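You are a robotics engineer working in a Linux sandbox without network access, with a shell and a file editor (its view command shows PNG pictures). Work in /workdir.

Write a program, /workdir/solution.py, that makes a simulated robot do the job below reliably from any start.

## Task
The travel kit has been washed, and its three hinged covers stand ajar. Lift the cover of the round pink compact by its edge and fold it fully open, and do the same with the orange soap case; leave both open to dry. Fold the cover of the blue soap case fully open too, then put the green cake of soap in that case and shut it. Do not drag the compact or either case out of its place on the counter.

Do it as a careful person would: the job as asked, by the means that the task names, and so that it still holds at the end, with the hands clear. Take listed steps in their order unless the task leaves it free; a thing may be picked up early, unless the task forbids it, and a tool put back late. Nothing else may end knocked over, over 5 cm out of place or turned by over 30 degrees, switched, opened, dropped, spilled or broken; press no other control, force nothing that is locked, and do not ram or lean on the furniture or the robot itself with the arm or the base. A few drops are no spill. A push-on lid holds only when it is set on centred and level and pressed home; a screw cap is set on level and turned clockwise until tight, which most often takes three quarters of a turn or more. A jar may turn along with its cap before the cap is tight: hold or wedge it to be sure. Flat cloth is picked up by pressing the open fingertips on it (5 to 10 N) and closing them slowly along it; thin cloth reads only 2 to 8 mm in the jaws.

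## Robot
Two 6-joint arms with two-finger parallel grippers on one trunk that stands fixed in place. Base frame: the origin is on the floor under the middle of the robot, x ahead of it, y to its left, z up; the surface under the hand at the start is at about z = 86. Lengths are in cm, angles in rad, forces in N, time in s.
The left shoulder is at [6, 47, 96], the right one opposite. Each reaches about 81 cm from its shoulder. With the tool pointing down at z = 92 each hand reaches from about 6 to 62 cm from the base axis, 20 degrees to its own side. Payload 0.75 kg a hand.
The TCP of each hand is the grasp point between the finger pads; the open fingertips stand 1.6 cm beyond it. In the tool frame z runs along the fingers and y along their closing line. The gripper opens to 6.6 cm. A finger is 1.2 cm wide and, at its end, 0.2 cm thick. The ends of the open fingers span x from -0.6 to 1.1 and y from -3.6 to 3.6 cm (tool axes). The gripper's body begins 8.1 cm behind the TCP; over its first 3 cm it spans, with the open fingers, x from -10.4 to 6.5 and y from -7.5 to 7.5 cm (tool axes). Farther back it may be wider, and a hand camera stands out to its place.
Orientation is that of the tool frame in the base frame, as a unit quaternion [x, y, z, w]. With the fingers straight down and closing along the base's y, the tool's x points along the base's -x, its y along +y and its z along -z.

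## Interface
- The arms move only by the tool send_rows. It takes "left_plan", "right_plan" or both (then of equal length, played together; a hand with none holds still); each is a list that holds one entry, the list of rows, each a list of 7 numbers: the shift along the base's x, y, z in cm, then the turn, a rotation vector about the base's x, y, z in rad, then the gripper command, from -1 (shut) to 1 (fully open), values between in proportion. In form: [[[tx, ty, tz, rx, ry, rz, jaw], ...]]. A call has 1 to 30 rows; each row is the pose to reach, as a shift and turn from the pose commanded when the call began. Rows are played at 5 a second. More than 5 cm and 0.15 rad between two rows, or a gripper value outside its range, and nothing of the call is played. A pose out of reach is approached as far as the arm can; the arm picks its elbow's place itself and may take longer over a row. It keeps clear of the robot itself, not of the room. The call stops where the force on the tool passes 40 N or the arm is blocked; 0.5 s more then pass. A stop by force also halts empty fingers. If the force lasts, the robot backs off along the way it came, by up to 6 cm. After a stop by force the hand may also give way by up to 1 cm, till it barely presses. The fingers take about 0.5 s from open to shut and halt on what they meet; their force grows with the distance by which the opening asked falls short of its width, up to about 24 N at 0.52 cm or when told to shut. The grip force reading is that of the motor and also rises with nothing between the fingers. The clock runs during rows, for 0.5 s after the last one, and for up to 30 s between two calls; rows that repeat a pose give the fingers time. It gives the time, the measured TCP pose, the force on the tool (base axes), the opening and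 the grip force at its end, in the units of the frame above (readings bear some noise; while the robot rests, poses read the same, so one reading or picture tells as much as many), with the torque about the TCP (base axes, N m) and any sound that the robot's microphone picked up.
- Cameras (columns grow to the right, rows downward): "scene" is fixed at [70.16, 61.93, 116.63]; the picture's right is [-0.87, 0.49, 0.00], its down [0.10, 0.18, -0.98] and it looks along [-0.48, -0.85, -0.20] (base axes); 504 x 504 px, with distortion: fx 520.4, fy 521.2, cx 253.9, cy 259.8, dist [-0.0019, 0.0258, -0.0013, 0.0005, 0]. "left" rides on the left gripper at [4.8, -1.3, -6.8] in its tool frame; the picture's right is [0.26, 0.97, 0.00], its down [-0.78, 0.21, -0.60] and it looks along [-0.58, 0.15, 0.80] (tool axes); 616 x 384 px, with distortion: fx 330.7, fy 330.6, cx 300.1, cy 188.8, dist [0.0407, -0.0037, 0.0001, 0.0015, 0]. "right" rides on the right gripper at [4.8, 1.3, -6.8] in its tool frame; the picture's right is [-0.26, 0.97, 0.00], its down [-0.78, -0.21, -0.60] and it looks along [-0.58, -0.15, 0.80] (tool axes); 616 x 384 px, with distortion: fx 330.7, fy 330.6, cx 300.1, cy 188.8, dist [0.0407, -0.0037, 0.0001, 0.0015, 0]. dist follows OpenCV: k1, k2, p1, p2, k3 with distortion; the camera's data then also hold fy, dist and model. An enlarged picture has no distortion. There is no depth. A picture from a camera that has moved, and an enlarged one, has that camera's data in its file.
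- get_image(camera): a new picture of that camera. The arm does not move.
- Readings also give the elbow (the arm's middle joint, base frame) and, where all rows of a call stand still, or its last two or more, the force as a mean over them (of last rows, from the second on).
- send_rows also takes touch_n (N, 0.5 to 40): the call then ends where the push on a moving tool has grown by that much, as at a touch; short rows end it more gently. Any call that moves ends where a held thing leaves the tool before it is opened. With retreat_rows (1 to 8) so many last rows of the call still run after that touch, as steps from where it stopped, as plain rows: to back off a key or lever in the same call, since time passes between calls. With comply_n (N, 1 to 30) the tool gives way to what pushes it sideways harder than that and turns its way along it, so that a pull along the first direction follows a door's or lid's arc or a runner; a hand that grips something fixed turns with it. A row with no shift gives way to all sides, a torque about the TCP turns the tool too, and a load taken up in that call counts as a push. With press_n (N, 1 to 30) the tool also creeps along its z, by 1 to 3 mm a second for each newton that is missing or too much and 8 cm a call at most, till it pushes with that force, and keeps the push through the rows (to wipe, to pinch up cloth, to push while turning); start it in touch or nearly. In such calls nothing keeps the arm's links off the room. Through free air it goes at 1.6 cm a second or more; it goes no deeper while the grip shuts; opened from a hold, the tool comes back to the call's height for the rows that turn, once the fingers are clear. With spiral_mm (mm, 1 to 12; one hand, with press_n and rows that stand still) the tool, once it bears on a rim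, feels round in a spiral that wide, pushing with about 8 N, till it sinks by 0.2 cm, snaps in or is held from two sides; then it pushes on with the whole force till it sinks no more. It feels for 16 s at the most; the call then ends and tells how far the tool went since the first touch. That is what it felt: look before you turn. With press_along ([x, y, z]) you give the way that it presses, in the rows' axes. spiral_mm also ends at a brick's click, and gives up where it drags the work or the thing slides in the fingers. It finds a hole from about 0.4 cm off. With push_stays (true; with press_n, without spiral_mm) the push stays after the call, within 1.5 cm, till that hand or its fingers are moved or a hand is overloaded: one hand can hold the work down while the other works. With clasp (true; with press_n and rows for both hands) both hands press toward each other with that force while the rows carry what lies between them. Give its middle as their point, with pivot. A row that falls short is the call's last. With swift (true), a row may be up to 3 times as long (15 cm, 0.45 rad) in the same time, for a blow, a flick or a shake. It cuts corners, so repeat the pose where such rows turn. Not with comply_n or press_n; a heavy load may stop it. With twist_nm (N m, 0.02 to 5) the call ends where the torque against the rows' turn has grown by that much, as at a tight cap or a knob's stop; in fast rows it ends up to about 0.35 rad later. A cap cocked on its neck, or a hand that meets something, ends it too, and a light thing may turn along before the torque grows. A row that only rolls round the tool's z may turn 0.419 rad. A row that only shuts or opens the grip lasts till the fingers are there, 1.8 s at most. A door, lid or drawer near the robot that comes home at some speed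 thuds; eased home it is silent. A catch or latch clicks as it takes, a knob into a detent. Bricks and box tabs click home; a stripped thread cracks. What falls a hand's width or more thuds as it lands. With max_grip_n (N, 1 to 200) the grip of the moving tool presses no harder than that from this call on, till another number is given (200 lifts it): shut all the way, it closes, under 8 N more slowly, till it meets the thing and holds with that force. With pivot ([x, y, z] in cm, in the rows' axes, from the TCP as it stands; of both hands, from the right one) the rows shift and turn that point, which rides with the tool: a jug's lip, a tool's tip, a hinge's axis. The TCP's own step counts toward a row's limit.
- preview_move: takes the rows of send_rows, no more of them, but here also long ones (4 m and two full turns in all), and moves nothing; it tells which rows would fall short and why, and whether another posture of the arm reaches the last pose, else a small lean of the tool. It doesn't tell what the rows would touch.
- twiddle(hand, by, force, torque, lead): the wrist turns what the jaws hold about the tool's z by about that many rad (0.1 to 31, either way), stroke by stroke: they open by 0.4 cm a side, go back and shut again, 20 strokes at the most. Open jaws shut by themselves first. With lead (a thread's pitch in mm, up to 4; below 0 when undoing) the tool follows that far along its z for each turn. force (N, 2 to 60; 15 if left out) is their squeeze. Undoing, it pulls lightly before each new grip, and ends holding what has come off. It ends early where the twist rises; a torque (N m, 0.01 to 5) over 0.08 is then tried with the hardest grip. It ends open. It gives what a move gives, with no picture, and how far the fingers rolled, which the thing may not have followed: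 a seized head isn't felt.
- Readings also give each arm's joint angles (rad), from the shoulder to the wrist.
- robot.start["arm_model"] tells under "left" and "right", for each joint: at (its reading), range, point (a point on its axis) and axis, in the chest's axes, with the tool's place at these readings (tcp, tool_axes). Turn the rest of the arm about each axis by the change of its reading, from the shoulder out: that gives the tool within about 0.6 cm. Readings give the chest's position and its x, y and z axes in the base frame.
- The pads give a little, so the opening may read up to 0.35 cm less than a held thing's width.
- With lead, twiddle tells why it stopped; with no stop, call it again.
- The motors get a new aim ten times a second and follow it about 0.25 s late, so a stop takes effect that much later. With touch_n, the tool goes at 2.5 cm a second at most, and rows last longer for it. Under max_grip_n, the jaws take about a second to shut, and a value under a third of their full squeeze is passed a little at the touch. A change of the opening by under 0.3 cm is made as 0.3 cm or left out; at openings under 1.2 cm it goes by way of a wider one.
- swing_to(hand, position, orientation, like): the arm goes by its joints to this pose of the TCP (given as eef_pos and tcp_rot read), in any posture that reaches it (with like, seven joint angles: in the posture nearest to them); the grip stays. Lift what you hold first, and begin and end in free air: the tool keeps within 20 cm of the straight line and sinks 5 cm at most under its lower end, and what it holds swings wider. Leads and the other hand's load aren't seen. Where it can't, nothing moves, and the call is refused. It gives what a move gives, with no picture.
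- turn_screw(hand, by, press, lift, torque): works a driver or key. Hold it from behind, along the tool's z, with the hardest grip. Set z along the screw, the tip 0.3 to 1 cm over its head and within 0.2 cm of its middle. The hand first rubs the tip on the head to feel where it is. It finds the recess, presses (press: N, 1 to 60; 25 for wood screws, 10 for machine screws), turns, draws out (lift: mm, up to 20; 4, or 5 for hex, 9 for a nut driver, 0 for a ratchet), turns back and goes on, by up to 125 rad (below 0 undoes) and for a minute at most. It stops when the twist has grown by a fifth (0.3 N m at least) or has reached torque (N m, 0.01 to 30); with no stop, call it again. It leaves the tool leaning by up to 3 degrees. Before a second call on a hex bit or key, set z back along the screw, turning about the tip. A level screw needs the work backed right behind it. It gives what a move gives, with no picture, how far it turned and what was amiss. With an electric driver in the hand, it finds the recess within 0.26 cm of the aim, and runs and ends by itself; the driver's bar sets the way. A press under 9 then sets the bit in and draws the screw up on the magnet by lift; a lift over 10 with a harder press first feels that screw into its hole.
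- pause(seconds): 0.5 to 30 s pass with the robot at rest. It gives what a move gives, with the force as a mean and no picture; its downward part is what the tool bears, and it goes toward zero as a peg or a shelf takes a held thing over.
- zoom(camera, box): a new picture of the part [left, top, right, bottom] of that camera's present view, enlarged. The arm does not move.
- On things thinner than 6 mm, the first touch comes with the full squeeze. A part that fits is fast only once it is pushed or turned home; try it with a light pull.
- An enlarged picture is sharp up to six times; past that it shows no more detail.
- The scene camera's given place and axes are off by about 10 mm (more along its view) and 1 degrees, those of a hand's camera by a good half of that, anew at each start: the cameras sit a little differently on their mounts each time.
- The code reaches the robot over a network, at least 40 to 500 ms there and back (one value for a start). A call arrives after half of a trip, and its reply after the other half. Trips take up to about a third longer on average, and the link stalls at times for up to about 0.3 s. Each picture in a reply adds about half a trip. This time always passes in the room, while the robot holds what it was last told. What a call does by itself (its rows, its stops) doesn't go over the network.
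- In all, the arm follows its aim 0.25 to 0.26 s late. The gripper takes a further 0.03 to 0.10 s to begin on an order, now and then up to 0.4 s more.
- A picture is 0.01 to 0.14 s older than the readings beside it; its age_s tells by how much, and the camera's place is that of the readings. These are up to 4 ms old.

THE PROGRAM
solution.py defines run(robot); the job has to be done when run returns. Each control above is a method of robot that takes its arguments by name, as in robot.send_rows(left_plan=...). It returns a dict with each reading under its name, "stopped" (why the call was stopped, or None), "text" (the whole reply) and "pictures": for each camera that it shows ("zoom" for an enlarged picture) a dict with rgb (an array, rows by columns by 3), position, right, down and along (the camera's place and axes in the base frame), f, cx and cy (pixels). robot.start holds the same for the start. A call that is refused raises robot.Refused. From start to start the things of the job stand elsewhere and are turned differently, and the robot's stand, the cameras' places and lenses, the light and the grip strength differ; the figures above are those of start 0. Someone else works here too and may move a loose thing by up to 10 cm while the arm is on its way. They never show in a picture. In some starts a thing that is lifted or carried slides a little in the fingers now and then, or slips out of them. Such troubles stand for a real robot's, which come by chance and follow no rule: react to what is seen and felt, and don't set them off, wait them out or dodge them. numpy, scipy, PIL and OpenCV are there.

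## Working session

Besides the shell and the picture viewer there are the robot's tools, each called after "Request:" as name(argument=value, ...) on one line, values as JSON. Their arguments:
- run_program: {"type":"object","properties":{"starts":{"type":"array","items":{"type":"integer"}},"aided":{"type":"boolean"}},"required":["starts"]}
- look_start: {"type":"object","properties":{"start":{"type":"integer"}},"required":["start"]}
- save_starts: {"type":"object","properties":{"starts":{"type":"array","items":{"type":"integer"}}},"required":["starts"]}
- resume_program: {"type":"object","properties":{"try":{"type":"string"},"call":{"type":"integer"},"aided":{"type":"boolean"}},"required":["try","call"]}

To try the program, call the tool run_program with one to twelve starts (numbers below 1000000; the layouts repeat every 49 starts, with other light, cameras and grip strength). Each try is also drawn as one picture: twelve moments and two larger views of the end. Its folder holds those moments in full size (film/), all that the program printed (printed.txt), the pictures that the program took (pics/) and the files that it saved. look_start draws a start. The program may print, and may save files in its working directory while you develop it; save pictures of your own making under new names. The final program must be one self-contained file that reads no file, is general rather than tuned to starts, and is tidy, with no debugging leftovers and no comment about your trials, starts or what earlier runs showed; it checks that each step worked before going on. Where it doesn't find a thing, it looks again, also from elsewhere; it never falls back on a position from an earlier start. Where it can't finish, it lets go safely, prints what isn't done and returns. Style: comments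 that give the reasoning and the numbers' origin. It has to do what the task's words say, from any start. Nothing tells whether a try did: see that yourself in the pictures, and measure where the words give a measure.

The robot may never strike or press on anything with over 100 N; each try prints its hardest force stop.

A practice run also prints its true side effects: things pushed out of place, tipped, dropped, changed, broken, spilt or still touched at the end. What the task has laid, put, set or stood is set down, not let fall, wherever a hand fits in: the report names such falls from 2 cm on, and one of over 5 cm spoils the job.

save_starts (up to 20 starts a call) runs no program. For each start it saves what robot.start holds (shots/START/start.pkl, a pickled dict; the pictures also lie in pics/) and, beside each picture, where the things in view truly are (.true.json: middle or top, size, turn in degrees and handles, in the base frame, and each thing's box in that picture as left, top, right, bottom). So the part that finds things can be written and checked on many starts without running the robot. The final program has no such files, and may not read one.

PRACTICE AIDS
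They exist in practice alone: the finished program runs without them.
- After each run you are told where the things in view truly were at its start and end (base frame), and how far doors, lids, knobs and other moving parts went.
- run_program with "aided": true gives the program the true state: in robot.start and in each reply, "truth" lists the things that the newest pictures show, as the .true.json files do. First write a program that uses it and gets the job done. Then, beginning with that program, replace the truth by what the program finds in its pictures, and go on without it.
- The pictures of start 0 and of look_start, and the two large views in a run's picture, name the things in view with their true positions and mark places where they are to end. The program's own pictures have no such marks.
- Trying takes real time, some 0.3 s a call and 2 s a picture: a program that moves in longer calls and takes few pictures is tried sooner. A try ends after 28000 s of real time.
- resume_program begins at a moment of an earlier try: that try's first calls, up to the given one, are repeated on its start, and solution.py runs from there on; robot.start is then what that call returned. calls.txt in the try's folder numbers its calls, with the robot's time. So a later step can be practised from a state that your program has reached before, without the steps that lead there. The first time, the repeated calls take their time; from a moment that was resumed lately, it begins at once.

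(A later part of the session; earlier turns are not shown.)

```bash
cd /workdir && cat src/50_arm.py src/55_plan.py src/60_open.py
```

```text
# ---------------------------------------------------------------- moving an arm

SAFE_ROOM = 3.0  # clearance wanted on the way; the hand's place is known to about half a centimetre
STRETCHED = CRANK + 0.8  # an elbow angle under which friction alone can read as 40 N
STOP_SAG = np.array([0, 0.6, 0.55, 0, 0, 0]) * DEG  # how far the joints sink below their command after a stop


class Blocked(Exception):
    """A move was stopped before its end."""


def joint_lag(q):
    """Where friction and weight leave each joint (rad off its command) after it has moved
    backward (first row) and forward (second row). Fitted to readings; it grows with the lever (cm)."""
    forearm = FOREARM * np.sin(q[1] + q[2])
    hand = forward("right", np.r_[0, q[1:]])[1][0, 2]
    reach, lever = UPPER_ARM * np.sin(q[1] + CRANK) + forearm + 4 * hand, forearm + 6 * hand
    return np.array([[0.15, 0.056 * reach, 0.03 * lever - 0.1, 0.1, 0.11 + 0.29 * hand, 0.1],
                     [-0.2, 0.008 * reach, 0.012 * lever - 0.48, -0.1, -0.14, -0.2]]) * DEG


def between(postures, step=0.1):
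    """Postures at most `step` rad apart along the way through these."""
    return np.vstack([np.linspace(a, b, int(np.abs(b - a).max() / step) + 2)[1:]
                      for a, b in zip(postures, postures[1:])])


class Arm:
    """Moves one arm along paths of joint readings, commanding ahead by each joint's lag."""

    def __init__(self, robot, world, side):
        self.robot, self.world, self.side = robot, world, side
        self.clicked = False  # whether a catch was heard
        self.read(robot.start)
        self.opening = FULL_GAP  # as commanded
        self.command = self.aim = self.q
        self.forwards = np.zeros(6, int)  # the way that each joint last moved
        self.extra_lag = np.zeros((2, 6))
        self.in_step = False  # whether self.command is what the robot holds
        # High in front of the own shoulder, out of the other arm's way.
        self.parked = inverse(side, shoulder(side) + [22, 0, 19], about_y(np.pi))

    def read(self, reply):
        self.reply = reply
        self.clicked |= "heard: click" in reply.get("text", "")
        self.q = np.delete(reply[self.side + "_joint angles"], 2)  # the third reading is a dummy
        self.gap = reply[self.side + "_finger_gap"]

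    def pose(self, q=None):
        return self.world.tool_pose(self.side, self.q if q is None else q)

    def joints(self, place, tool):
        return self.world.joints(self.side, place, tool)

    def room(self, postures, opening=FULL_GAP, but=()):
        """The least clearance of the hand and forearm, counting that of the hand's body over the counter."""
        points, lowest = [], np.inf
        for q in postures:
            place, tool = self.pose(q)
            forearm = about_z(SIDES[self.side] * q[0]) @ about_y(q[1] + q[2])
            points += [hand_points(opening) @ tool.T + place, FOREARM_END @ forearm.T + place - WRIST_TO_TCP * tool[:, 2]]
            lowest = min(lowest, points[-2][-len(HAND_BODY):, 2].min())
        return min(self.world.clearance(np.vstack(points), but), lowest - COUNTER - 0.5)

    def send(self, steps, **options):
        """Play (joint command, opening) steps. The robot takes rows relative to its last command."""
        stops = 0
        while steps:
            commands = [self.command] + [q for q, _ in steps]
            steps = [(q, opening) for last, (goal, opening) in zip(commands, steps)
                     for q in np.linspace(last, goal, self.rows_between(last, goal, 4.5) + 1)[1:]]
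            place, tool = forward(self.side, self.command)
            rows = []
            for q, opening in steps[:18]:  # 18 rows turn the tool by well under half a turn
                to_place, to_tool = forward(self.side, q)
                rows.append([*(to_place - place), *turn_vector(to_tool @ tool.T), 2 * opening / FULL_GAP - 1])
            self.read(self.robot.send_rows(**{self.side + "_plan": [np.array(rows).tolist()]}, **options))
            if not self.reply["stopped"]:
                (self.command, self.opening), steps = steps[len(rows) - 1], steps[len(rows):]
                continue
            self.command, self.in_step, stops = self.q - STOP_SAG, False, stops + 1
            row = re.search(r"row (\d+).*passed its limit", self.reply["stopped"])
            if not row or self.q[2] > STRETCHED or stops > 6:
                self.aim = self.q
                raise Blocked(self.reply["stopped"])
            steps = steps[int(row[1]) - 1:]  # only friction: the move goes on

    def rows_between(self, q0, q1, pace):
        """Rows needed at `pace` cm a row; a row may turn the tool by 0.15 rad at most."""
        place0, tool0 = forward(self.side, q0)
        place1, tool1 = forward(self.side, q0 + (q1 - q0) / 100)
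        return max(1, int(np.ceil(max(100 * np.linalg.norm(place1 - place0) / pace, np.abs(q1 - q0).max() / 0.15,
                                      100 * np.linalg.norm(turn_vector(tool1 @ tool0.T)) / 0.11))))

    def follow(self, path, pace=3.0, hold=1, touching=False, openings=None, **options):
        """Go through these postures. If openings are given, the fingers take each before its move."""
        steps, opening = [(self.command, self.opening)], self.opening
        for k, goal in enumerate(path):
            if openings:
                opening = openings[k]
                steps.append((steps[-1][0], opening))
            count = max(self.rows_between(self.aim, goal, pace), self.rows_between(goal, self.aim, pace))
            self.forwards = np.where(np.abs(goal - self.aim) > 0.03 * DEG, goal > self.aim, self.forwards).astype(int)
            steps += [(aim - (joint_lag(aim) + self.extra_lag)[self.forwards, range(6)], opening)
                      for aim in np.linspace(self.aim, goal, count + 1)[1:]]
            self.aim = goal
        self.send(steps[1:] + steps[-1:] * hold, **options)
        if not touching:  # each move ends about 1 mm off by chance, so the lag is learnt slowly
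            self.extra_lag[self.forwards, range(6)] += 0.15 * np.clip(self.q - self.aim, -0.4 * DEG, 0.4 * DEG)

    def line(self, place, tool, pace=1.5, **options):
        """Move the TCP straight to a pose."""
        start, start_tool = self.pose(self.aim)
        swing = turn_vector(tool @ start_tool.T)
        count = int(max(np.linalg.norm(place - start) / 1.5, np.linalg.norm(swing) / 0.1)) + 1
        path = [self.joints(start + share * (place - start), turn(share * swing) @ start_tool)
                for share in np.arange(1, count + 1) / count]
        if joint_margin(np.array(path)) < -0.12:
            raise Blocked("a straight move leaves the arm's reach")
        self.follow(path, pace=pace, **options)

    def settle(self, tolerance=0.25):
        """Correct what is left between the aim and the readings."""
        goal = self.aim
        for _ in range(2):
            if np.linalg.norm(forward(self.side, self.q)[0] - forward(self.side, goal)[0]) < tolerance:
                break
            self.aim = self.q
            self.follow([goal])

    def set_opening(self, opening, **options):
        if opening != self.opening or options:
            self.send([(self.command, opening)] * 3, **options)

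    def withdraw(self, opening):
        """Let go of whatever the fingers hold or bear on, and back off along them."""
        self.set_opening(opening, max_grip_n=200)
        place, tool = self.pose(self.aim)
        self.follow([self.joints(place - step * tool[:, 2] + 0.2 * UP, tool) for step in (1.5, 3, 4.5)], pace=1.5)

    def get_in_step(self):
        """Only a swing gives the robot an absolute command; a short one upward is harmless."""
        q = np.clip(self.q - [0, 0.05, 0, 0, 0, 0], JOINT_LOW - 0.1, JOINT_HIGH + 0.05)
        place, tool = forward(self.side, q)
        self.read(self.robot.swing_to(hand=self.side, position=place.tolist(), like=np.insert(q, 2, 0).tolist(),
                                      orientation=Rotation.from_matrix(tool).as_quat().tolist()))
        self.command, self.aim, self.in_step = q, self.q, not self.reply["stopped"]

    def travel(self, goal, pace=3.0):
        """Go to a posture, with the shoulder and elbow drawn in on the way as far as room demands."""
        if not self.in_step:
            self.get_in_step()
        wanted = min(SAFE_ROOM, self.room([self.aim, goal], self.opening) - 0.2)
        routes = []
        for share, lift in ((0, 0), (0.3, 0), (0.3, 0.2), (0.6, 0), (0.6, 0.3), (1, 0), (1, 0.3)):
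            corners = [q + (share * (self.parked - q) - [0, lift, 0, 0, 0, 0]) * [0, 1, 1, 0, 0, 0] for q in (self.aim, goal)]
            routes.append((self.room(between([self.aim, *corners, goal]), self.opening), corners if share else []))
            if routes[-1][0] >= wanted:
                break
        corners = max(routes, key=lambda route: route[0])[1]
        self.follow(between([self.aim, *corners, goal], 0.4), pace=pace, hold=2)

    def look(self):
        picture = self.robot.get_image(camera=self.side)["pictures"][self.side]
        view = View(picture, self.side, FULL_GAP if self.opening == FULL_GAP else self.gap)
        self.world.set_camera(view)
        return view

    def viewpoint(self, target, distance, tool, up=0.08):
        """The posture for seeing `target` between the open fingers, `up` rad over the picture's middle."""
        offset, mount = camera_mount(self.side)
        return self.joints(target - tool @ (offset + distance * unit(mount @ [0, -up, 1])), tool)

    def overhead(self, target, distance, swing=0.0):
        """A posture for seeing a spot from above, from the shoulder's side turned by `swing`."""
        heading = np.arctan2(*(target - shoulder(self.side))[1::-1]) + swing
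        for lean in np.array([-8, 0, 8, 16, 24, 32]) * DEG:
            q = self.viewpoint(target, distance, about_z(heading) @ about_y(np.pi - lean))
            if joint_margin(q) > 0 and q[2] > STRETCHED - 0.1 and self.room([q]) > 1:
                return q
        return None

    def views_of(self, spots):
        """Pictures from above of those (place, distance, swing) that the arm can get to see."""
        views = []
        for spot in spots:
            q = self.overhead(*spot)
            if q is not None:
                self.travel(q)
                self.set_opening(FULL_GAP)
                views.append(self.look())
        return views

    def lookout(self, thing, near):
        """A posture for a close picture of a thing, with its cost. Best is one that differs little
        from the posture `near`, so that the arm errs alike in both, with a free way between them."""
        tool, target = self.pose(near)[1], thing.frame()[0] + 3.5 * UP
        upright = np.cross(tool[:, 2], -UP)
        there = min(self.room([near], 0.0), SAFE_ROOM)
        found = [(1.0, self.overhead(target, 27))]
        for steeper, distance in ((0, 21), (0.4, 21), (0, 25), (0.4, 25), (0.8, 23), (-0.3, 23), (0.4, 30), (0.8, 30)):
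            q = self.viewpoint(target, distance, turn(steeper * upright) @ tool, up=0.17)
            if joint_margin(q) > 0 and np.abs(q - near).max() < 1.5 and q[2] > STRETCHED - 0.15:
                room = min(self.room([q]), self.room(between([q, near], 0.15), 0.0))
                if room > min(there, 1) - 0.3:
                    found.append((shortfall(room + SAFE_ROOM - there, SAFE_ROOM) + 0.02 * len(found), q))
                if room > there - 0.2:
                    break
        return min((f for f in found if f[1] is not None), key=lambda f: f[0], default=(np.inf, None))

    def park(self):
        self.travel(self.parked)


# ---------------------------------------------------------------- choosing a stroke
# A stroke on a cover is a list of poses (place, tool axes, opening, cover angle) in the thing's frame.

APPROACH = 4.0  # the fingers go in and out along their own axis by this far


class Plan(NamedTuple):
    arm: Arm
    lookout: np.ndarray
    poses: list
    info: tuple


def backed_off(pose, distance=APPROACH):
    place, tool, *rest = pose
    return (place - distance * tool[:, 2], tool, *rest)


def best_plan(arms, thing, choices):
    """Of these (cost, stroke) choices, the one that an arm can do with most reach and room to spare."""
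    ranked = []
    for (own_cost, poses, info), arm in product(choices, arms):
        postures = np.array([arm.joints(place, tool) for place, tool, _, _ in thing.placed(poses)])
        jerk = np.abs(np.diff(postures[1:-1], axis=0)).max()  # large where the wrist is nearly straight
        if jerk < 0.8:
            ranked.append((own_cost + posture_cost(postures) + 0.2 * jerk, arm, postures, poses, info + (postures[:, 2].min() - CRANK, jerk)))
    least, best = np.inf, None
    for cost, arm, postures, poses, info in sorted(ranked, key=lambda choice: choice[0]):
        if cost >= least:
            break
        room = min(arm.room([postures[k]], poses[k][2], [thing]) for k in (0, 1, -1, -2, *range(2, len(poses) - 2, 2)))
        cost += 3 * shortfall(room, SAFE_ROOM)
        if room > -0.5 and cost < least:
            extra, lookout = arm.lookout(thing, postures[0])
            if cost + extra < least:
                least, best = cost + extra, Plan(arm, lookout, poses, info + (room, extra, cost + extra))
    if best is None:
        raise GiveUp(f"no hand can get at the cover of {thing.name}")
    return best


# ---------------------------------------------------------------- opening a cover
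# The hinges are stiffer than the bases are heavy: a cover that is simply lifted tips its base.
# So one hand does both jobs. The shut fingers go in from the side; the lower one holds the base
# down by its rim, and the upper one lifts the cover by its edge as they spread. The hand rolls
# so that neither finger slides on what it touches, for a sliding finger would drag the base.


class Stroke(NamedTuple):
    """One spreading of the fingers, on the +y side of a thing's frame."""
    held: tuple  # where the lower finger presses on the base
    lifted: tuple  # where the upper finger meets the cover's edge, from the hinge in the cover's frame
    backs: tuple  # how far behind their tips the two fingers touch
    across: tuple  # and where: 0.5 in their middle, 1 at their edge nearest the hinge
    until: float  # the greatest cover angle (degrees)
    bearings: range  # from where the hand may come (degrees): 0 is the front, 90 the side
    steady: float = 0  # up to this opening the hand does not roll
    overshoot: float = 0.3  # the fingers open this much past the hinge's stop, to cover errors of place


# A case takes two strokes: its slit is only wide enough at the front, and from there the fingers
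# cannot spread all the way. The figures come from the shapes: the shut fingers pass the slit with
# 3 mm to spare, and the gripper's wide rail stays as high over the counter as can be. From the
# front, the lower finger is braced against the wall, so the upper one may slide on the cover.
STROKES = {Case: [Stroke((-3.2, 0, 3.2), (-7.45, 0, 0.07), (1.2, 3.6), (0.5, 0.5), 62, range(0, 19, 6)),
                  Stroke((-3.0, 4.4, 3.2), (-6.55, 4.55, 0), (1.05, 2.85), (1, 0.55), 66, range(21, 71, 7)),
                  Stroke((-2.6, 4.7, 3.2), (-6.2, 4.85, 0), (0.9, 2.65), (1, 0.65), 62, range(70, 106, 5)),
                  Stroke((-3.2, 0, 3.2), (-2, 0, 0), (2.9, 0), (0.5, 0.5), 180, range(0, 7, 6), 4.2),
                  Stroke((-3.2, 1.2, 3.2), (-2, 0, 0), (2.9, 0), (1, 0.5), 180, range(14, 57, 7), 4.2),
                  Stroke((-1.9, 4.8, 3.2), (-4.3, 5, 0), (1.4, 3.4), (1, 1), 180, range(26, 125, 7)),
                  Stroke((-2.1, 4.8, 3.2), (-4.7, 5, 0), (1.2, 4.2), (1, 1), 180, range(26, 125, 7))],
           Compact: [Stroke((-1.2, 2.5, 1.0), (-4.0, 3.45, 0), (0, 2.4), (1, 1), 180, range(32, 100, 6), overshoot=0)]}
PRELOAD = 0.7  # the hand is told to go this far into the rim: about 5 N with its soft joints


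@cache
def spread_poses(shape, stroke, flank, upper, bearing):
    """Poses (place, tool axes, opening, cover angle) of a stroke in the thing's frame. `flank` is
    the side (+-y) that it works on and `upper` the finger (+-y) that lifts."""
    held = np.array(stroke.held) * [1, flank, 1]
    toward = np.array([-np.cos(bearing), flank * np.sin(bearing), 0.8])
    angles = np.arange(10, 170, 2) * DEG
    chords = np.array([shape.hinge + about_y(a) @ (np.array(stroke.lifted) * [1, flank, 1]) - held for a in angles])

    def contact(lifting, opening):
        high, low, _, outer = finger_section(stroke.backs[lifting])
        return np.array([(high + low) / 2 + (high - low) * (stroke.across[lifting] - 0.5) * upper * flank,
                         upper * (2 * lifting - 1) * (opening / 2 + outer), TIP - stroke.backs[lifting]])

    def pose(opening, angle):
        # The span between the fingers' contacts is the chord from the held place to the lifted one.
        span = contact(1, max(opening, stroke.steady)) - contact(0, max(opening, stroke.steady))
        reached = np.interp(np.linalg.norm(span), np.linalg.norm(chords, axis=1), angles)
        chord = np.array([np.interp(reached, angles, part) for part in chords.T])
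        tool = axes(chord, toward) @ axes(span, -UP).T
        angle = reached if opening > stroke.steady or not stroke.steady else angle
        place = held - tool @ contact(0, opening)
        # Where another part of the finger gets to the cover first, the cover is farther on.
        finger = both_fingers(FINGER, opening)[upper < 0] @ tool.T + place
        while from_cover(shape, finger, angle).min() < -0.05:
            angle += DEG
        return place, tool, opening, angle

    def poses(openings):
        found = [pose(0.0, 20 * DEG)]
        for opening in openings:
            found.append(pose(opening, found[-1][3]))
        return found

    # The gripper cannot step by under 0.3 cm, nor stop between shut and 1.2 cm.
    _, _, openings, results = zip(*poses(np.linspace(1.3, FULL_GAP, 15)))
    last = np.interp(min(stroke.until * DEG, shape.full_open), results, openings)
    last = min(last + stroke.overshoot * (stroke.until * DEG > shape.full_open), FULL_GAP)
    return poses(np.linspace(1.3, last, int((last - 1.3) / 0.36) + 1))


def opening_choices(thing):
    """Strokes that fit under the cover as it stands, each from its widest opening that leaves a
    good slit (or else from shut), with their cost: a stroke off the middle turns the base."""
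    def slit(place, tool, opening, angle):
        fingers = np.vstack(both_fingers(FINGER, opening)) @ tool.T + place
        return from_cover(thing.shape, fingers, thing.pose[3]).min() if angle < thing.pose[3] else 0.0

    for stroke in STROKES[thing.shape]:
        if stroke.until * DEG > thing.pose[3] + 15 * DEG:
            for flank, upper, bearing in product((1, -1), (1, -1), stroke.bearings):
                poses = spread_poses(thing.shape, stroke, flank, upper, bearing * DEG)
                while len(poses) > 3 and slit(*poses[1]) > 0.45:
                    poses = poses[1:]
                if slit(*poses[0]) > 0.15:
                    place, tool, _, angle = poses[-1]
                    yield (shortfall(slit(*poses[0]), 0.6) + 0.06 * stroke.held[1],
                           [backed_off(poses[0]), *poses, backed_off((place, tool, 0.0, angle))], (STROKES[thing.shape].index(stroke), flank, upper, bearing))
```

```bash
cd /workdir && cat src/62_soap.py src/64_shut.py src/70_job.py
```

```text
# ---------------------------------------------------------------- moving the soap
# The soap is gripped across its width. The hand may pitch freely about the closing line, which
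# lets it reach far; what it pitches or rolls between taking and leaving the soap tilts the soap.

GRIP_HEIGHT = 1.5  # fingertips just over the soap's middle, so that it hangs low in the case
RELEASE_GAP = 5.55  # the soap's 5.2 and a little
CARRY_HEIGHT = 4.3  # of the soap's underside: over the rim, but low in case it slips out
FINGERTIPS = np.array([0.2, 0, TIP])


class Hold(NamedTuple):
    """A way to have the fingers across the soap, or across the case: tool axes in that frame."""
    cost: float
    pitch: float
    tool: np.ndarray


class Carry(NamedTuple):
    cost: float
    arm: Arm
    take: np.ndarray
    target: Thing
    leave: np.ndarray


def tips_at(height, tool):
    return height * UP - tool @ FINGERTIPS, tool


def holds(arm, thing):
    """The ways in which an arm can get at the soap or into the case, and back out."""
    world, found = arm.world, []
    height, opening, rolls = (GRIP_HEIGHT, FULL_GAP, [0]) if thing.shape is Soap else (3, RELEASE_GAP, range(-32, 33, 8))
    for flip, pitch, roll in product((90, -90), range(-48, 49, 8), rolls):
        tool = about_y(roll * DEG) @ about_z(flip * DEG) @ about_y(np.pi - pitch * DEG)
        poses = thing.placed([tips_at(height, tool), backed_off(tips_at(height, tool), APPROACH)])
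        postures = np.array([arm.joints(*pose) for pose in poses])
        cost = posture_cost(postures)
        room = arm.room(postures, opening, [world.soap, thing]) if cost < np.inf else 0
        if room > 0:
            # Slanting fingers get less deep into the case, which leaves the soap a longer fall.
            found.append(Hold(cost + 2 * shortfall(room, 2) + (pitch / 90) ** 2 + (roll / 18) ** 2, pitch, tool))
    return found


def carries(arm, takes, target, leaves):
    """Pairs of holds, the cheapest first. The soap may come down tilted by 16 degrees end to end."""
    return sorted((Carry(take.cost + leave.cost + ((take.pitch - leave.pitch) / 25) ** 2, arm, take.tool, target, leave.tool)
                   for take in takes for leave in leaves if abs(take.pitch - leave.pitch) <= 16),
                  key=lambda carry: carry.cost)


def release_pose(target, soap, tool):
    """The lowest pose in which the held soap (points in the tool frame) can be let go: on the
    counter, or else with neither it nor the opened fingers touching the case."""
    soap = soap @ tool.T
    middle = (soap.min(0) + soap.max(0)) / 2
    if target.shape is Soap:
        return target.placed([(-np.r_[middle[:2], soap[:, 2].min()], tool)])[0]
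    fingers = np.vstack(both_fingers(finger_points(np.arange(0, 5, 0.15), 3), RELEASE_GAP)) @ tool.T
    for height, aside in product(np.arange(1.6, 6, 0.1), (0, 0.15, -0.15, 0.3, -0.3)):
        place = np.array([aside, 0, height]) - middle
        if Case.base_distance(fingers + place).min() > 0 and Case.base_distance(soap + place).min() > 0.1:
            break
    return target.placed([(place, tool)])[0]


def raised(place, tool, soap):
    """This pose lifted till the held soap is at the height for carrying."""
    return place + (COUNTER + CARRY_HEIGHT - (soap @ tool.T + place)[:, 2].min()) * UP, tool


def carry_route(arm, start, goal, soap):
    """Postures that carry the soap between two poses, round the open covers or else over them."""
    swing = turn_vector(goal[1] @ start[1].T)
    along = unit((goal[0] - start[0]) * [1, 1, 0] + 1e-6)
    aside = np.cross(UP, along)
    detours = [[start[0] + side * aside, goal[0] + side * aside + past * along]
               for side in (4, -4, 8, -8, 12, -12) for past in (0, -5)]
    points = np.vstack([soap, hand_points(RELEASE_GAP)])
    for detour in [[], *detours, [start[0] + 7 * UP, goal[0] + 7 * UP]]:
        places = np.vstack([start[0], between([start[0], *detour, goal[0]], 2.0)])
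        poses = [(place, turn(k / (len(places) - 1) * swing) @ start[1]) for k, place in enumerate(places)]
        postures = np.array([arm.joints(*pose) for pose in poses])
        if joint_margin(postures) > -0.05 and np.abs(np.diff(postures, axis=0)).max() < 0.8:
            rooms = [arm.world.clearance(points @ tool.T + place, [arm.world.soap]) for place, tool in poses]
            if min(rooms) > min(rooms[0], rooms[-1], 1.0) - 0.3:
                return postures
    return None


def first_workable(choices):
    """The first of these carries that has a route, with a lookout for measuring the soap."""
    for carry in choices[:12]:
        arm, grip = carry.arm, tips_at(GRIP_HEIGHT, carry.take)
        soap = (Soap.base - grip[0]) @ grip[1]
        start, goal = arm.world.soap.placed([grip])[0], release_pose(carry.target, soap, carry.leave)
        if carry_route(arm, raised(*start, soap), raised(*goal, soap), soap) is not None:
            lookout = arm.lookout(arm.world.soap, arm.joints(*backed_off(start, APPROACH)))[1]
            if lookout is not None:
                return carry, lookout
    return None


def plan_soap(world, arms):
    """A carry of the soap into the blue case; or, if that is awkward, to a spot on the counter from
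    which it is easier: nearer the other arm, lying another way or clear of a cover."""
    takes = {arm: holds(arm, world.soap) for arm in arms}
    leaves = {arm: holds(arm, world.blue) for arm in arms}
    direct = first_workable(sorted((c for arm in arms for c in carries(arm, takes[arm], world.blue, leaves[arm])),
                                   key=lambda carry: carry.cost))
    best = min((hold.cost for arm in arms for hold in leaves[arm]), default=np.inf)
    if direct and direct[0].cost < best + 1.2:
        return direct
    grid = np.array(list(product(np.arange(22, 46, 4), np.arange(-16, 17, 4))))
    for spot in sorted(grid.tolist(), key=lambda spot: np.linalg.norm(spot - world.soap.pose[:2])):
        target = copy(world.soap)
        if world.clearance(Soap.base * [0, 0, 1] + [*spot, COUNTER], [world.soap]) < 7:
            continue
        for heading in np.arange(0, 180, 30) * DEG:
            target.pose = np.r_[spot, heading, 0]
            there = {arm: holds(arm, target) for arm in arms}
            if any(c.cost < best + 0.5 for arm in arms for c in carries(arm, there[arm], world.blue, leaves[arm])[:1]):
                plan = first_workable(sorted((c for arm in arms for c in carries(arm, takes[arm], target, there[arm])),
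                                             key=lambda carry: carry.cost))
                if plan:
                    return plan
    if not direct:
        raise GiveUp("no hand can take the soap to the blue case")
    return direct


# ---------------------------------------------------------------- shutting a cover
# With the soap in it, the base stays put under a push that is square to the cover; a push down on
# a cover that leans back would slide it. So a finger first gets behind the cover and brings it
# over, and then the shut fingers press it home from above.

BROUGHT_OVER = 55 * DEG
# Places on the cover's outer face for the fingertip, from the hinge and 1 cm or more from its edges.
SPOTS = np.array([(-5.6, 0, 1.1), (-5, 3.3, 1.1), (-5, -3.3, 1.1), (-5.9, 3.7, 1.1), (-5.9, -3.7, 1.1)])
STANDOFF = 1.0  # the finger comes and goes this far from the cover


def push_poses(tool, opening, spot, start, until):
    """A stroke in which a finger, its tip over `spot` on the cover, pushes it without sliding on
    it. Gives how squarely it pushes (a cosine), or None if it would slip off or the hand would touch."""
    def outward(angle):
        return about_y(angle if until else angle / 2) @ UP  # past upright, a push from above will do

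    fingers, finger = both_fingers(FINGER, opening), np.sign(tool[:, 1] @ outward(start))
    pushing = (fingers[int(finger < 0)] if opening else np.vstack(fingers)) @ tool.T
    place = Case.hinge + about_y(start) @ spot - tool @ (FINGERTIPS + [0, finger * opening / 2, 0]) + 3 * outward(start)
    angles = np.linspace(start, until, int((start - until) / (12 * DEG)) + 2)
    poses, square = [], 1.0
    for angle in angles:
        for _ in range(3 if poses else 6):
            gaps = from_cover(Case, pushing + place, angle)
            place = place - gaps.min() * outward(angle)
        square = min(square, from_cover(Case, pushing + place + STANDOFF * outward(angle), angle).min() / STANDOFF)
        if abs(gaps.min()) > 0.1 or square < 0.7:
            return None
        poses.append((place, tool, opening, angle))
        lever = pushing[gaps.argmin()] + place - Case.hinge
        place = place + about_y(angles[1] - angles[0]) @ lever - lever
    first, last = [(place + STANDOFF * outward(angle), tool, opening, angle) for place, _, _, angle in (poses[0], poses[-1])]
    hand = hand_points(opening) @ tool.T
    for place, _, _, angle in [backed_off(end, share * APPROACH) for end in (first, last) for share in (0, 0.25, 0.5, 1)]:
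        if min(from_cover(Case, hand + place, angle).min(), Case.base_distance(hand + place).min()) < 0.7:
            return None
    if min(Case.base_distance(hand + place).min() for place, *_ in poses) < 0.5:
        return None
    return square, [backed_off(first), first, *poses, last, backed_off(last)]


def shutting_choices(arms, thing):
    """Pushes on the cover as it stands, the handiest first, with their cost."""
    start = thing.pose[3]
    until, openings, spots = (BROUGHT_OVER, (0, FULL_GAP), SPOTS) if start > BROUGHT_OVER + 25 * DEG else (0, [0], SPOTS[:1])
    middle, tools = Case.hinge + about_y(start) @ SPOTS[0], []
    for heading, pitch, roll in product(range(0, 360, 6), (15, 25, 35, 43, 51, 57, 62, 66, 69, 72, 76, 80), (-20, 0, 20, 160, 180, 200)):
        along = about_z(heading * DEG) @ about_y(np.pi - pitch * DEG) @ UP
        # The fingers close across the cover to hook it, and level to press it.
        tool = np.roll(axes(along, about_y(start) @ UP if until else np.cross(UP, along)), -1, 1) @ about_z((roll + 90) * DEG)
        for arm in arms:
            q = arm.joints(*thing.placed([(middle - 3 * along, tool)])[0])
            if joint_margin(q) > 0:
                tools.append((posture_cost(q) + 3 * shortfall(arm.room([q], 0.0, [thing]), SAFE_ROOM + 1), tool, (heading, pitch, roll)))
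    for (_, tool, info), opening, spot in product(sorted(tools, key=lambda entry: entry[0]), openings, spots):
        found = push_poses(tool, opening, spot, start, until)
        if found:  # a push off the middle tends to turn the base
            yield 3 * (1 - found[0]) + 0.1 * abs(spot[1]), found[1], (*info, opening, spot[1], found[0])


# ---------------------------------------------------------------- the job

NEAR_ENOUGH = 5 * DEG  # a cover's angle is measured to about 1.5 degrees
PRESS_DEPTHS = (1.5, 2.5, 3.5, 4.3)  # commanded into the cover till its catch clicks: 7 N a cm
SOAP_GRIP = 15  # N
ATTEMPTS = 7


class Job:
    def __init__(self, robot):
        self.robot, self.world = robot, World()
        self.arms = [Arm(robot, self.world, side) for side in SIDES]
        self.working = None

    def take(self, arm):
        """Let this arm work; the other one gets out of its way."""
        if self.working not in (None, arm):
            self.working.park()
        self.working = arm

    def overview(self, distance=44, swing=0.0):
        """Three pictures of the counter from each hand."""
        views = []
        for arm in self.arms:
            self.take(arm)
            views += arm.views_of([(np.array([43, -SIDES[arm.side] * y, COUNTER]), distance, swing) for y in (18, 1, -16)])
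        return views

    def survey(self):
        """Calibrate the cameras and find all four things."""
        for arm in self.arms:
            arm.park()
        views = self.overview()
        for side in SIDES:
            any(self.world.learn_mount(view) for view in views if view.side == side)
        for thing in self.world.things:
            for swing in (0.5, -0.5, None):
                if self.world.find(views, thing):
                    break
                if swing is None:
                    raise GiveUp(f"{thing.name} is nowhere to be seen")
                views += self.overview(38, swing)

    def locate(self, thing):
        """Look for a thing that is not where it was: round its last place, then all over the counter."""
        views, last = [], thing.frame()[0]
        for arm in sorted(self.arms, key=lambda arm: arm is not self.working):
            self.take(arm)
            views += arm.views_of([(last, 40, 0), (last, 33, 0.5), (last, 33, -0.5)])
            if self.world.find(views, thing):
                return
        if not self.world.find(views + self.overview(), thing):
            raise GiveUp(f"{thing.name} is nowhere to be seen")

    def measure(self, arm, thing, lookout):
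        """Measure a thing from close by. Tells whether it is about as it was believed to be."""
        believed = thing.pose
        self.take(arm)
        arm.travel(lookout)
        arm.set_opening(FULL_GAP)
        self.view = arm.look()
        if not self.world.track(self.view, thing):
            self.locate(thing)
            return False
        return np.all(np.abs(thing.pose - believed) < [1.5, 1.5, 6 * DEG, 2.5 * DEG])

    def reach_for(self, arm, thing, lookout, poses):
        """Measure a thing and bring the hand to the first of these poses in its frame. Tells whether
        the thing is still there, so that the hand may go on."""
        if not self.measure(arm, thing, lookout):
            return False
        place, tool, opening, _ = thing.placed(poses)[0]
        arm.set_opening(opening)
        arm.travel(arm.joints(place, tool), pace=2)
        view = arm.look()
        _entry(self, view, thing)
        return True

    def spread(self, arm, poses):
        """Put the fingers in under a cover and spread them."""
        _, (place, tool, _, _), *stroke, _ = poses
        arm.line(place - 1.5 * tool[:, 2] + 0.15 * UP, tool)
        arm.settle()
        arm.line(place + 0.15 * UP, tool, pace=0.7)
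        arm.line(place - PRELOAD * UP, tool, touching=True)
        for place, tool, opening, _ in stroke:
            arm.follow([arm.joints(place - PRELOAD * UP, tool)], openings=[opening], touching=True)
            if arm.gap < opening - 0.25:  # the cover is at its stop, or a finger has caught
                break
        # The lower finger lets go of the base before the fingers shut, or it would drag it along.
        arm.follow([arm.joints(place + 0.1 * UP, tool)], openings=[arm.gap - 0.4], touching=True)
        arm.set_opening(0)
        arm.line(place + 0.1 * UP - APPROACH * tool[:, 2], tool)

    def push(self, arm, poses):
        """Push a cover toward shut, and press it home if it gets there."""
        _, (place, tool, _, _), *stroke, clear, away = poses
        arm.line(place, tool)
        arm.clicked = False
        arm.follow([arm.joints(place, tool) for place, tool, _, _ in stroke], pace=0.5, touching=True)
        place, _, _, angle = stroke[-1]
        for depth in PRESS_DEPTHS if angle == 0 else ():
            arm.line(place - depth * UP, tool, pace=0.5, hold=2, touching=True)
            if arm.clicked:
                break
        arm.line(*clear[:2], pace=0.7)
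        arm.line(*away[:2])

    def move_cover(self, thing, goal):
        """Work on a cover, stroke by stroke, till it is seen to be fully open or shut."""
        for _ in range(ATTEMPTS):
            choices = opening_choices(thing) if goal else islice(shutting_choices(self.arms, thing), 300)
            arm, lookout, poses, info = best_plan(self.arms, thing, choices)
            print('plan', thing.name[4:], arm.side, np.round(info, 2))
            if self.reach_for(arm, thing, lookout, poses):
                try:
                    (self.spread if goal else self.push)(arm, thing.placed(poses))
                except Blocked:
                    arm.withdraw(0)
                self.world.reset(thing, [*thing.pose[:3], min(poses[-1][3], thing.shape.full_open)], NEW_SPREAD / 2)
                self.measure(arm, thing, lookout)
                # A cover that only rests on its catch stands 2.5 degrees open: the click tells better.
                if abs(thing.pose[3] - goal) < (NEAR_ENOUGH if goal or arm.clicked else 1 * DEG):
                    return
        raise GiveUp(f"the cover of {thing.name} stays at {thing.pose[3] / DEG:.0f} degrees")

    def soap_in_hand(self, arm, grip):
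        """Where the soap truly sits in the hand (the TCP's pose in its frame), from a picture."""
        view, (place, tool) = arm.look(), arm.pose()
        heading = tool @ grip[1].T
        spread = np.zeros((7, 7))
        spread[:3, :3] = tool @ np.diag([0.7, 0.15, 0.5]) ** 2 @ tool.T
        spread[3:6, 3:6] = tool @ np.diag(np.array([3, 8, 2]) * DEG) ** 2 @ tool.T
        spread[6, 6] = 1
        origin = place - heading @ grip[0]
        fit = Fit(view, self.world.soap, origin, heading, 0, spread, reaches=(40, 28, 18, 12, 8, 5, 5))
        _inhand(self, arm, view, fit, origin, heading, tool)
        heading = turn(fit.change[3:6]) @ heading
        return (place - origin - fit.change[:3]) @ heading, heading.T @ tool

    def carry(self, carry):
        """From just before the soap: take it, carry it low to its target and set it down."""
        arm, grip = carry.arm, tips_at(GRIP_HEIGHT, carry.take)
        (place, tool), = self.world.soap.placed([grip])
        arm.line(place - 2 * tool[:, 2], tool)
        arm.settle()
        arm.line(place, tool, pace=0.7)
        arm.settle()
        arm.set_opening(0, max_grip_n=SOAP_GRIP)
        if not 4.6 < arm.gap < 5.6:
            raise Blocked("the fingers did not close on the soap's width")
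        soap = (Soap.base - grip[0]) @ grip[1]
        start = raised(place, tool, soap)
        route = carry_route(arm, start, raised(*release_pose(carry.target, soap, carry.leave), soap), soap)
        if route is None:
            raise Blocked("there is no way for the soap")
        arm.line(*start)
        arm.follow(route, pace=2)
        grip = self.soap_in_hand(arm, grip)
        place, tool = release_pose(carry.target, (Soap.base - grip[0]) @ grip[1], carry.leave)
        arm.line(place + UP, tool, pace=0.7)
        arm.settle()
        arm.line(place, tool, pace=0.5)
        arm.set_opening(RELEASE_GAP)
        arm.line(place + 1.5 * UP, tool)
        arm.withdraw(FULL_GAP)

    def put_soap_in(self):
        soap, blue = self.world.soap, self.world.blue
        for _ in range(ATTEMPTS):
            carry, lookout = plan_soap(self.world, self.arms)
            arm, grip = carry.arm, backed_off((*tips_at(GRIP_HEIGHT, carry.take), FULL_GAP, 0))
            print('plan soap', arm.side, 'cost %.2f' % carry.cost, 'direct' if carry.target is blue else carry.target.pose[:2])
            beside = arm.lookout(carry.target, arm.joints(*carry.target.placed([backed_off(tips_at(3, carry.leave))])[0]))[1]
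            if carry.target is blue and not self.measure(arm, blue, beside):
                continue
            if not self.reach_for(arm, soap, lookout, [grip]):
                continue
            try:
                self.carry(carry)
                self.world.reset(soap, [*carry.target.pose[:3], 0], NEW_SPREAD / 2)
            except Blocked as stop:
                print('carry', stop)
                self.world.reset(soap, [*arm.pose()[0][:2], *soap.pose[2:]])
                arm.withdraw(FULL_GAP)
            if carry.target is blue:
                self.world.reset(blue, blue.pose, NEW_SPREAD / 3)
                self.measure(arm, blue, beside)
                within, around = self.world.soap_in_case(self.view)
                print('soap in case %.2f %.3f' % (within, around))
                if within > 0.15:
                    return
                self.locate(soap)
            else:
                self.measure(arm, soap, beside)
        raise GiveUp("the soap does not get into the case")


def run(robot):
    job = Job(robot)
    world = job.world
    steps = [("finding the things", job.survey),
             *[(f"opening {thing.name}", partial(job.move_cover, thing, thing.shape.full_open)) for thing in world.things[:3]],
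             ("putting the soap in", job.put_soap_in),
             ("shutting the blue case", partial(job.move_cover, world.blue, 0))]
    try:
        while steps:
            steps[0][1]()
            steps.pop(0)
    except (GiveUp, Blocked, robot.Refused) as trouble:
        print(f"Stopped: {trouble}. Not done: {', '.join(name for name, _ in steps)}.")
    job.working.park()
```

```bash
cd /workdir && cat dev.py devrun.py lg.py
```

```text
# ======== development hooks
import pickle as _pk, time as _time
import builtins as _bi
_F = open('dev.log', 'w')
def print(*a):
    _bi.print(*a, file=_F, flush=True)
    if str(a[0]).startswith('Stopped'): _bi.print(*a)
np.set_printoptions(precision=2, suppress=True, linewidth=200)
_CUR = []; _LOG = []; _ALL = []; _VIEWS = []; _T = {}; _N = [0]; _VERB = [False]; _JOB = []
def _truth_of(th):
    if th.pose is None or not _T.get('t'): return None
    nb = {Case: 'soap case', Compact: 'powder compact', Soap: 'cake of soap'}[th.shape]
    nl = {Case: 'soap case lid', Compact: 'compact lid', Soap: None}[th.shape]
    bs = [t for t in _T['t'] if t['name'] == nb]
    if not bs: return None
    b = min(bs, key=lambda t: np.hypot(*(np.array(t['centre'][:2]) - th.pose[:2])))
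    ls = [t for t in _T['t'] if t['name'] == nl]
    a = min(ls, key=lambda t: np.linalg.norm(np.array(t['pivot']) - b['centre']))['now'] if ls else 0
    return [*b['centre'], b['yaw'], b['tilt'], a]
def _merge(new):
    old = _T.get('t') or []
    key = lambda t: np.array(t.get('pivot', t['centre'])[:2])
    keep = []
    for o in old:
        same = [n for n in new if n['name'] == o['name']]
        if not same or (o['name'].startswith('soap case') and len(same) < 2 and np.linalg.norm(key(same[0]) - key(o)) > 10.5): keep.append(o)
    _T['t'] = list(new) + keep
class _Robot:
    def __init__(s, r): s.r = r; s.start = r.start; s.Refused = r.Refused; _T['t'] = r.start.get('truth')
    def __getattr__(s, n):
        def call(**k):
            r = getattr(s.r, n)(**k); _N[0] += 1
            if r.get('truth'): _merge(r['truth'])
            _ALL.append((_N[0], n, r.get('time_s'), r.get('truth')))
            if n == 'get_image': _T['pic'] = r['pictures'][k['camera']]
            if r.get('stopped'): print('  #%d STOP' % _N[0], r['stopped'])
            snd = [l for l in r['text'].split('\n') if 'sound' in l.lower() or 'heard' in l.lower()]
            if snd: snd.append(r.get('heard'))
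            if snd: print('  #%d' % _N[0], snd)
            return r
        return call
_follow = Arm.follow
def _f(s, path, *a, **k):
    try: _follow(s, path, *a, **k)
    finally:
        _LOG.append((_N[0], s.side, s.aim.copy(), s.command.copy(), s.q.copy(), s.forwards.copy(), k.get('touching', False), s.extra_lag.copy()))
        if _VERB[0] or _CUR:
            e = forward(s.side, s.q)[0] - forward(s.side, s.aim)[0]
            print('#%d e%s' % (_N[0], np.round(e * 10).astype(int)), 'gap %.1f/%.1f' % (s.gap, s.opening), 'F%s' % np.round(s.reply[s.side + '_wrist_force']).astype(int), 'g%.0f' % s.reply[s.side + '_gripper_force'], *[' '.join('%g' % v for v in _truth_of(t) or []) + ' |' for t in _VERB[0] or _CUR])
Arm.follow = _f
_look = Arm.look
def _l(s):
    v = _look(s); v.n = _N[0]; _VIEWS.append(dict(n=_N[0], side=s.side, gap=v.gap, pic={**_T['pic'], 'rgb': None}, truth=_T['t'], state=s.world.state.copy(), poses=[t.pose for t in s.world.things])); v.rgb = _T['pic']['rgb']; v.k = len(_VIEWS) - 1
    return v
Arm.look = _l
_track = World.track
def _t(s, view, th):
    before = th.pose.copy(); f = _track(s, view, th)
    if view.k >= 6:
        print(' #%d view %d' % (view.n, view.k), th.name[4:], 'q %.2f seen %.2f' % (f.quality, f.seen) if f else 'LOST', 'est', np.r_[th.pose[:2], th.pose[2:] / DEG - [90, 0]], 'chg', f.change[:3] if f else '', 'true', _truth_of(th))
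        im = np.ascontiguousarray(view.rgb[..., ::-1]); o, h = th.frame()
        for u in view.pixels(view.outline([x @ h.T + o for x in th.solids(th.pose[3])])[0]):
            if abs(u).max() < 2000: cv2.circle(im, tuple(np.round(u).astype(int)), 1, (0, 255, 255), -1)
        cv2.imwrite('ov%02d_%s.jpg' % (view.k, th.name.split()[1]), im)
    return f
World.track = _t
def _save():
    _pk.dump((_LOG, _VIEWS), open('log.pkl', 'wb')); _pk.dump(_ALL, open('all.pkl', 'wb'))
def _overlay(view, solids, tag):
    im = np.ascontiguousarray(view.rgb[..., ::-1])
    for u in view.pixels(view.outline(solids)[0]):
        if abs(u).max() < 2000: cv2.circle(im, tuple(np.round(u).astype(int)), 1, (0, 255, 255), -1)
    cv2.imwrite('ov%02d_%s.jpg' % (view.k, tag), im)
_SNAP = {}
def _snap():
    J = _JOB[0]; W = J.world
    _SNAP[_N[0]] = _pk.dumps((W.state, W.spread, [t.pose for t in W.things], [{k: v for k, v in a.__dict__.items() if k not in ('robot', 'world', 'reply')} for a in J.arms], None if J.working is None else J.working.side, _T['t']))
    _pk.dump(_SNAP, open('snap.pkl', 'wb'))
_measure = Job.measure
def _m(s, *a, **k):
    r = _measure(s, *a, **k); _snap(); return r
Job.measure = _m
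def _restore(robot):
    import base64
    r = _Robot(robot); st, sp, poses, arms, w, _T['t'] = _pk.loads(base64.b64decode(_STATE)); _N[0] = _CALL
    class R: start = {s + '_joint angles': [0] * 7 for s in SIDES} | {s + '_finger_gap': 0 for s in SIDES}
    J = Job(R); J.robot = r; _JOB.append(J); J.world.state, J.world.spread = st, sp; _VIEWS.extend([None] * 50)
    for t, p in zip(J.world.things, poses): t.pose = p
    for a, d in zip(J.arms, arms):
        a.__dict__.update(d); a.robot = r
        if a.side == w: J.working = a
    return J
def _entry(J, view, th):
    f, pose = J.world.fit_free(view, th, th.pose, NEW_SPREAD / 20)
    print(' #%d entry %d q %.2f seen %.2f' % (view.n, view.k, f.quality, f.seen), f.change[:3], 'true', _truth_of(th)); _overlay(view, f.solids, 'entry')
def _inhand(J, arm, view, fit, origin, heading, tool):
    print(' #%d in hand %d q %.2f seen %.2f' % (view.n, view.k, fit.quality, fit.seen), fit.change[:3] @ tool, fit.change[3:6] @ tool / DEG); _overlay(view, fit.solids, 'hand')
_mc = Job.move_cover
def _mc2(s, th, g): _CUR[:] = [th]; _mc(s, th, g)
Job.move_cover = _mc2
_ps = Job.put_soap_in
def _ps2(s): _CUR[:] = [s.world.soap, s.world.blue]; _ps(s)
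Job.put_soap_in = _ps2
_run = run; _init = Job.__init__
def _i(s, r): _init(s, r); _JOB.append(s)
Job.__init__ = _i
def run(robot):
    try: _run(_Robot(robot))
    finally: _save()
"""lg.py RUN [from to] [-a]: dev.log with only those moves in which the truth changed"""
import sys,re
a=[x for x in sys.argv[1:] if x!='-a']; lo,hi=(int(a[1]),int(a[2])) if len(a)>1 else (0,9999)
last=None;n=0
for l in open('runs/%s/dev.log'%a[0]):
    l=l.rstrip(); m=re.match(r'\s*#(\d+)',l)
    if m: n=int(m[1])
    if not lo<=n<=hi: continue
    if l.startswith('#'):
        t=re.sub(r'.* g\d+ ?','',l)
        if t==last and '-a' not in sys.argv: continue
        last=t
        if '-a' not in sys.argv: l=re.sub(r' F\[.*\] g\d+','',l)
    print(re.sub(r'\s+',' ',l).replace('[ ','[').replace('.0,',',').replace(', ',' ')[:170])
```

```bash
cd /workdir && ls runs | tail -8; grep -n "plan\|carry\|soap in\|Stopped" runs/022_start2/dev.log; ls runs/022_start2 | head -50
```

```text
018_start0
019_start0
020_start0
021_start0
022_start1
022_start2
022_start3
022_start4
1:plan pink compact left [ 0.    1.    1.   62.    0.99  0.31  2.59  0.02  0.36]
27:plan orange case left [ 0.   -1.    1.    6.    2.28  0.1   3.14  0.02  0.13]
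48:plan orange case left [ 3.   -1.    1.    6.    2.02  0.17  3.47  0.02  0.05]
72:plan blue case left [ 1.   -1.   -1.   49.    1.07  0.16  2.78  0.02  0.36]
95:plan blue case left [ 5.   -1.   -1.   54.    1.18  0.12  2.96  0.03  0.35]
118:plan soap left cost 0.30 direct
147:soap in case 0.00 0.000
160:Stopped: the soap is nowhere to be seen. Not done: putting the soap in, shutting the blue case.
all.pkl
calls.txt
dev.log
film
film.png
log.pkl
ov06_pink.jpg
ov07_entry.jpg
ov08_pink.jpg
ov09_orange.jpg
ov10_entry.jpg
ov11_orange.jpg
ov12_orange.jpg
ov13_entry.jpg
ov14_orange.jpg
ov15_blue.jpg
ov16_entry.jpg
ov17_blue.jpg
ov18_blue.jpg
ov19_entry.jpg
ov20_blue.jpg
ov21_blue.jpg
ov22_soap.jpg
ov23_entry.jpg
ov24_hand.jpg
ov25_blue.jpg
ov26_blue.jpg
ov27_blue.jpg
ov28_blue.jpg
ov29_blue.jpg
pics
printed.txt
snap.pkl
solution.py
```

```bash
cd /workdir && cat runs/022_start4/dev.log | head -20; cat runs/022_start4/printed.txt; ls runs/022_start4/pics | head -30
```

```text
Stopped: the soap is nowhere to be seen. Not done: finding the things, opening the pink compact, opening the orange case, opening the blue case, putting the soap in, shutting the blue case.
Stopped: the soap is nowhere to be seen. Not done: finding the things, opening the pink compact, opening the orange case, opening the blue case, putting the soap in, shutting the blue case.
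000_left.json
000_left.png
000_right.json
000_right.png
000_scene.json
000_scene.png
007_left.json
007_left.png
010_left.json
010_left.png
012_left.json
012_left.png
017_right.json
017_right.png
020_right.json
020_right.png
022_right.json
022_right.png
028_left.json
028_left.png
030_left.json
030_left.png
036_right.json
036_right.png
038_right.json
038_right.png
041_right.json
041_right.png
047_left.json
047_left.png
```

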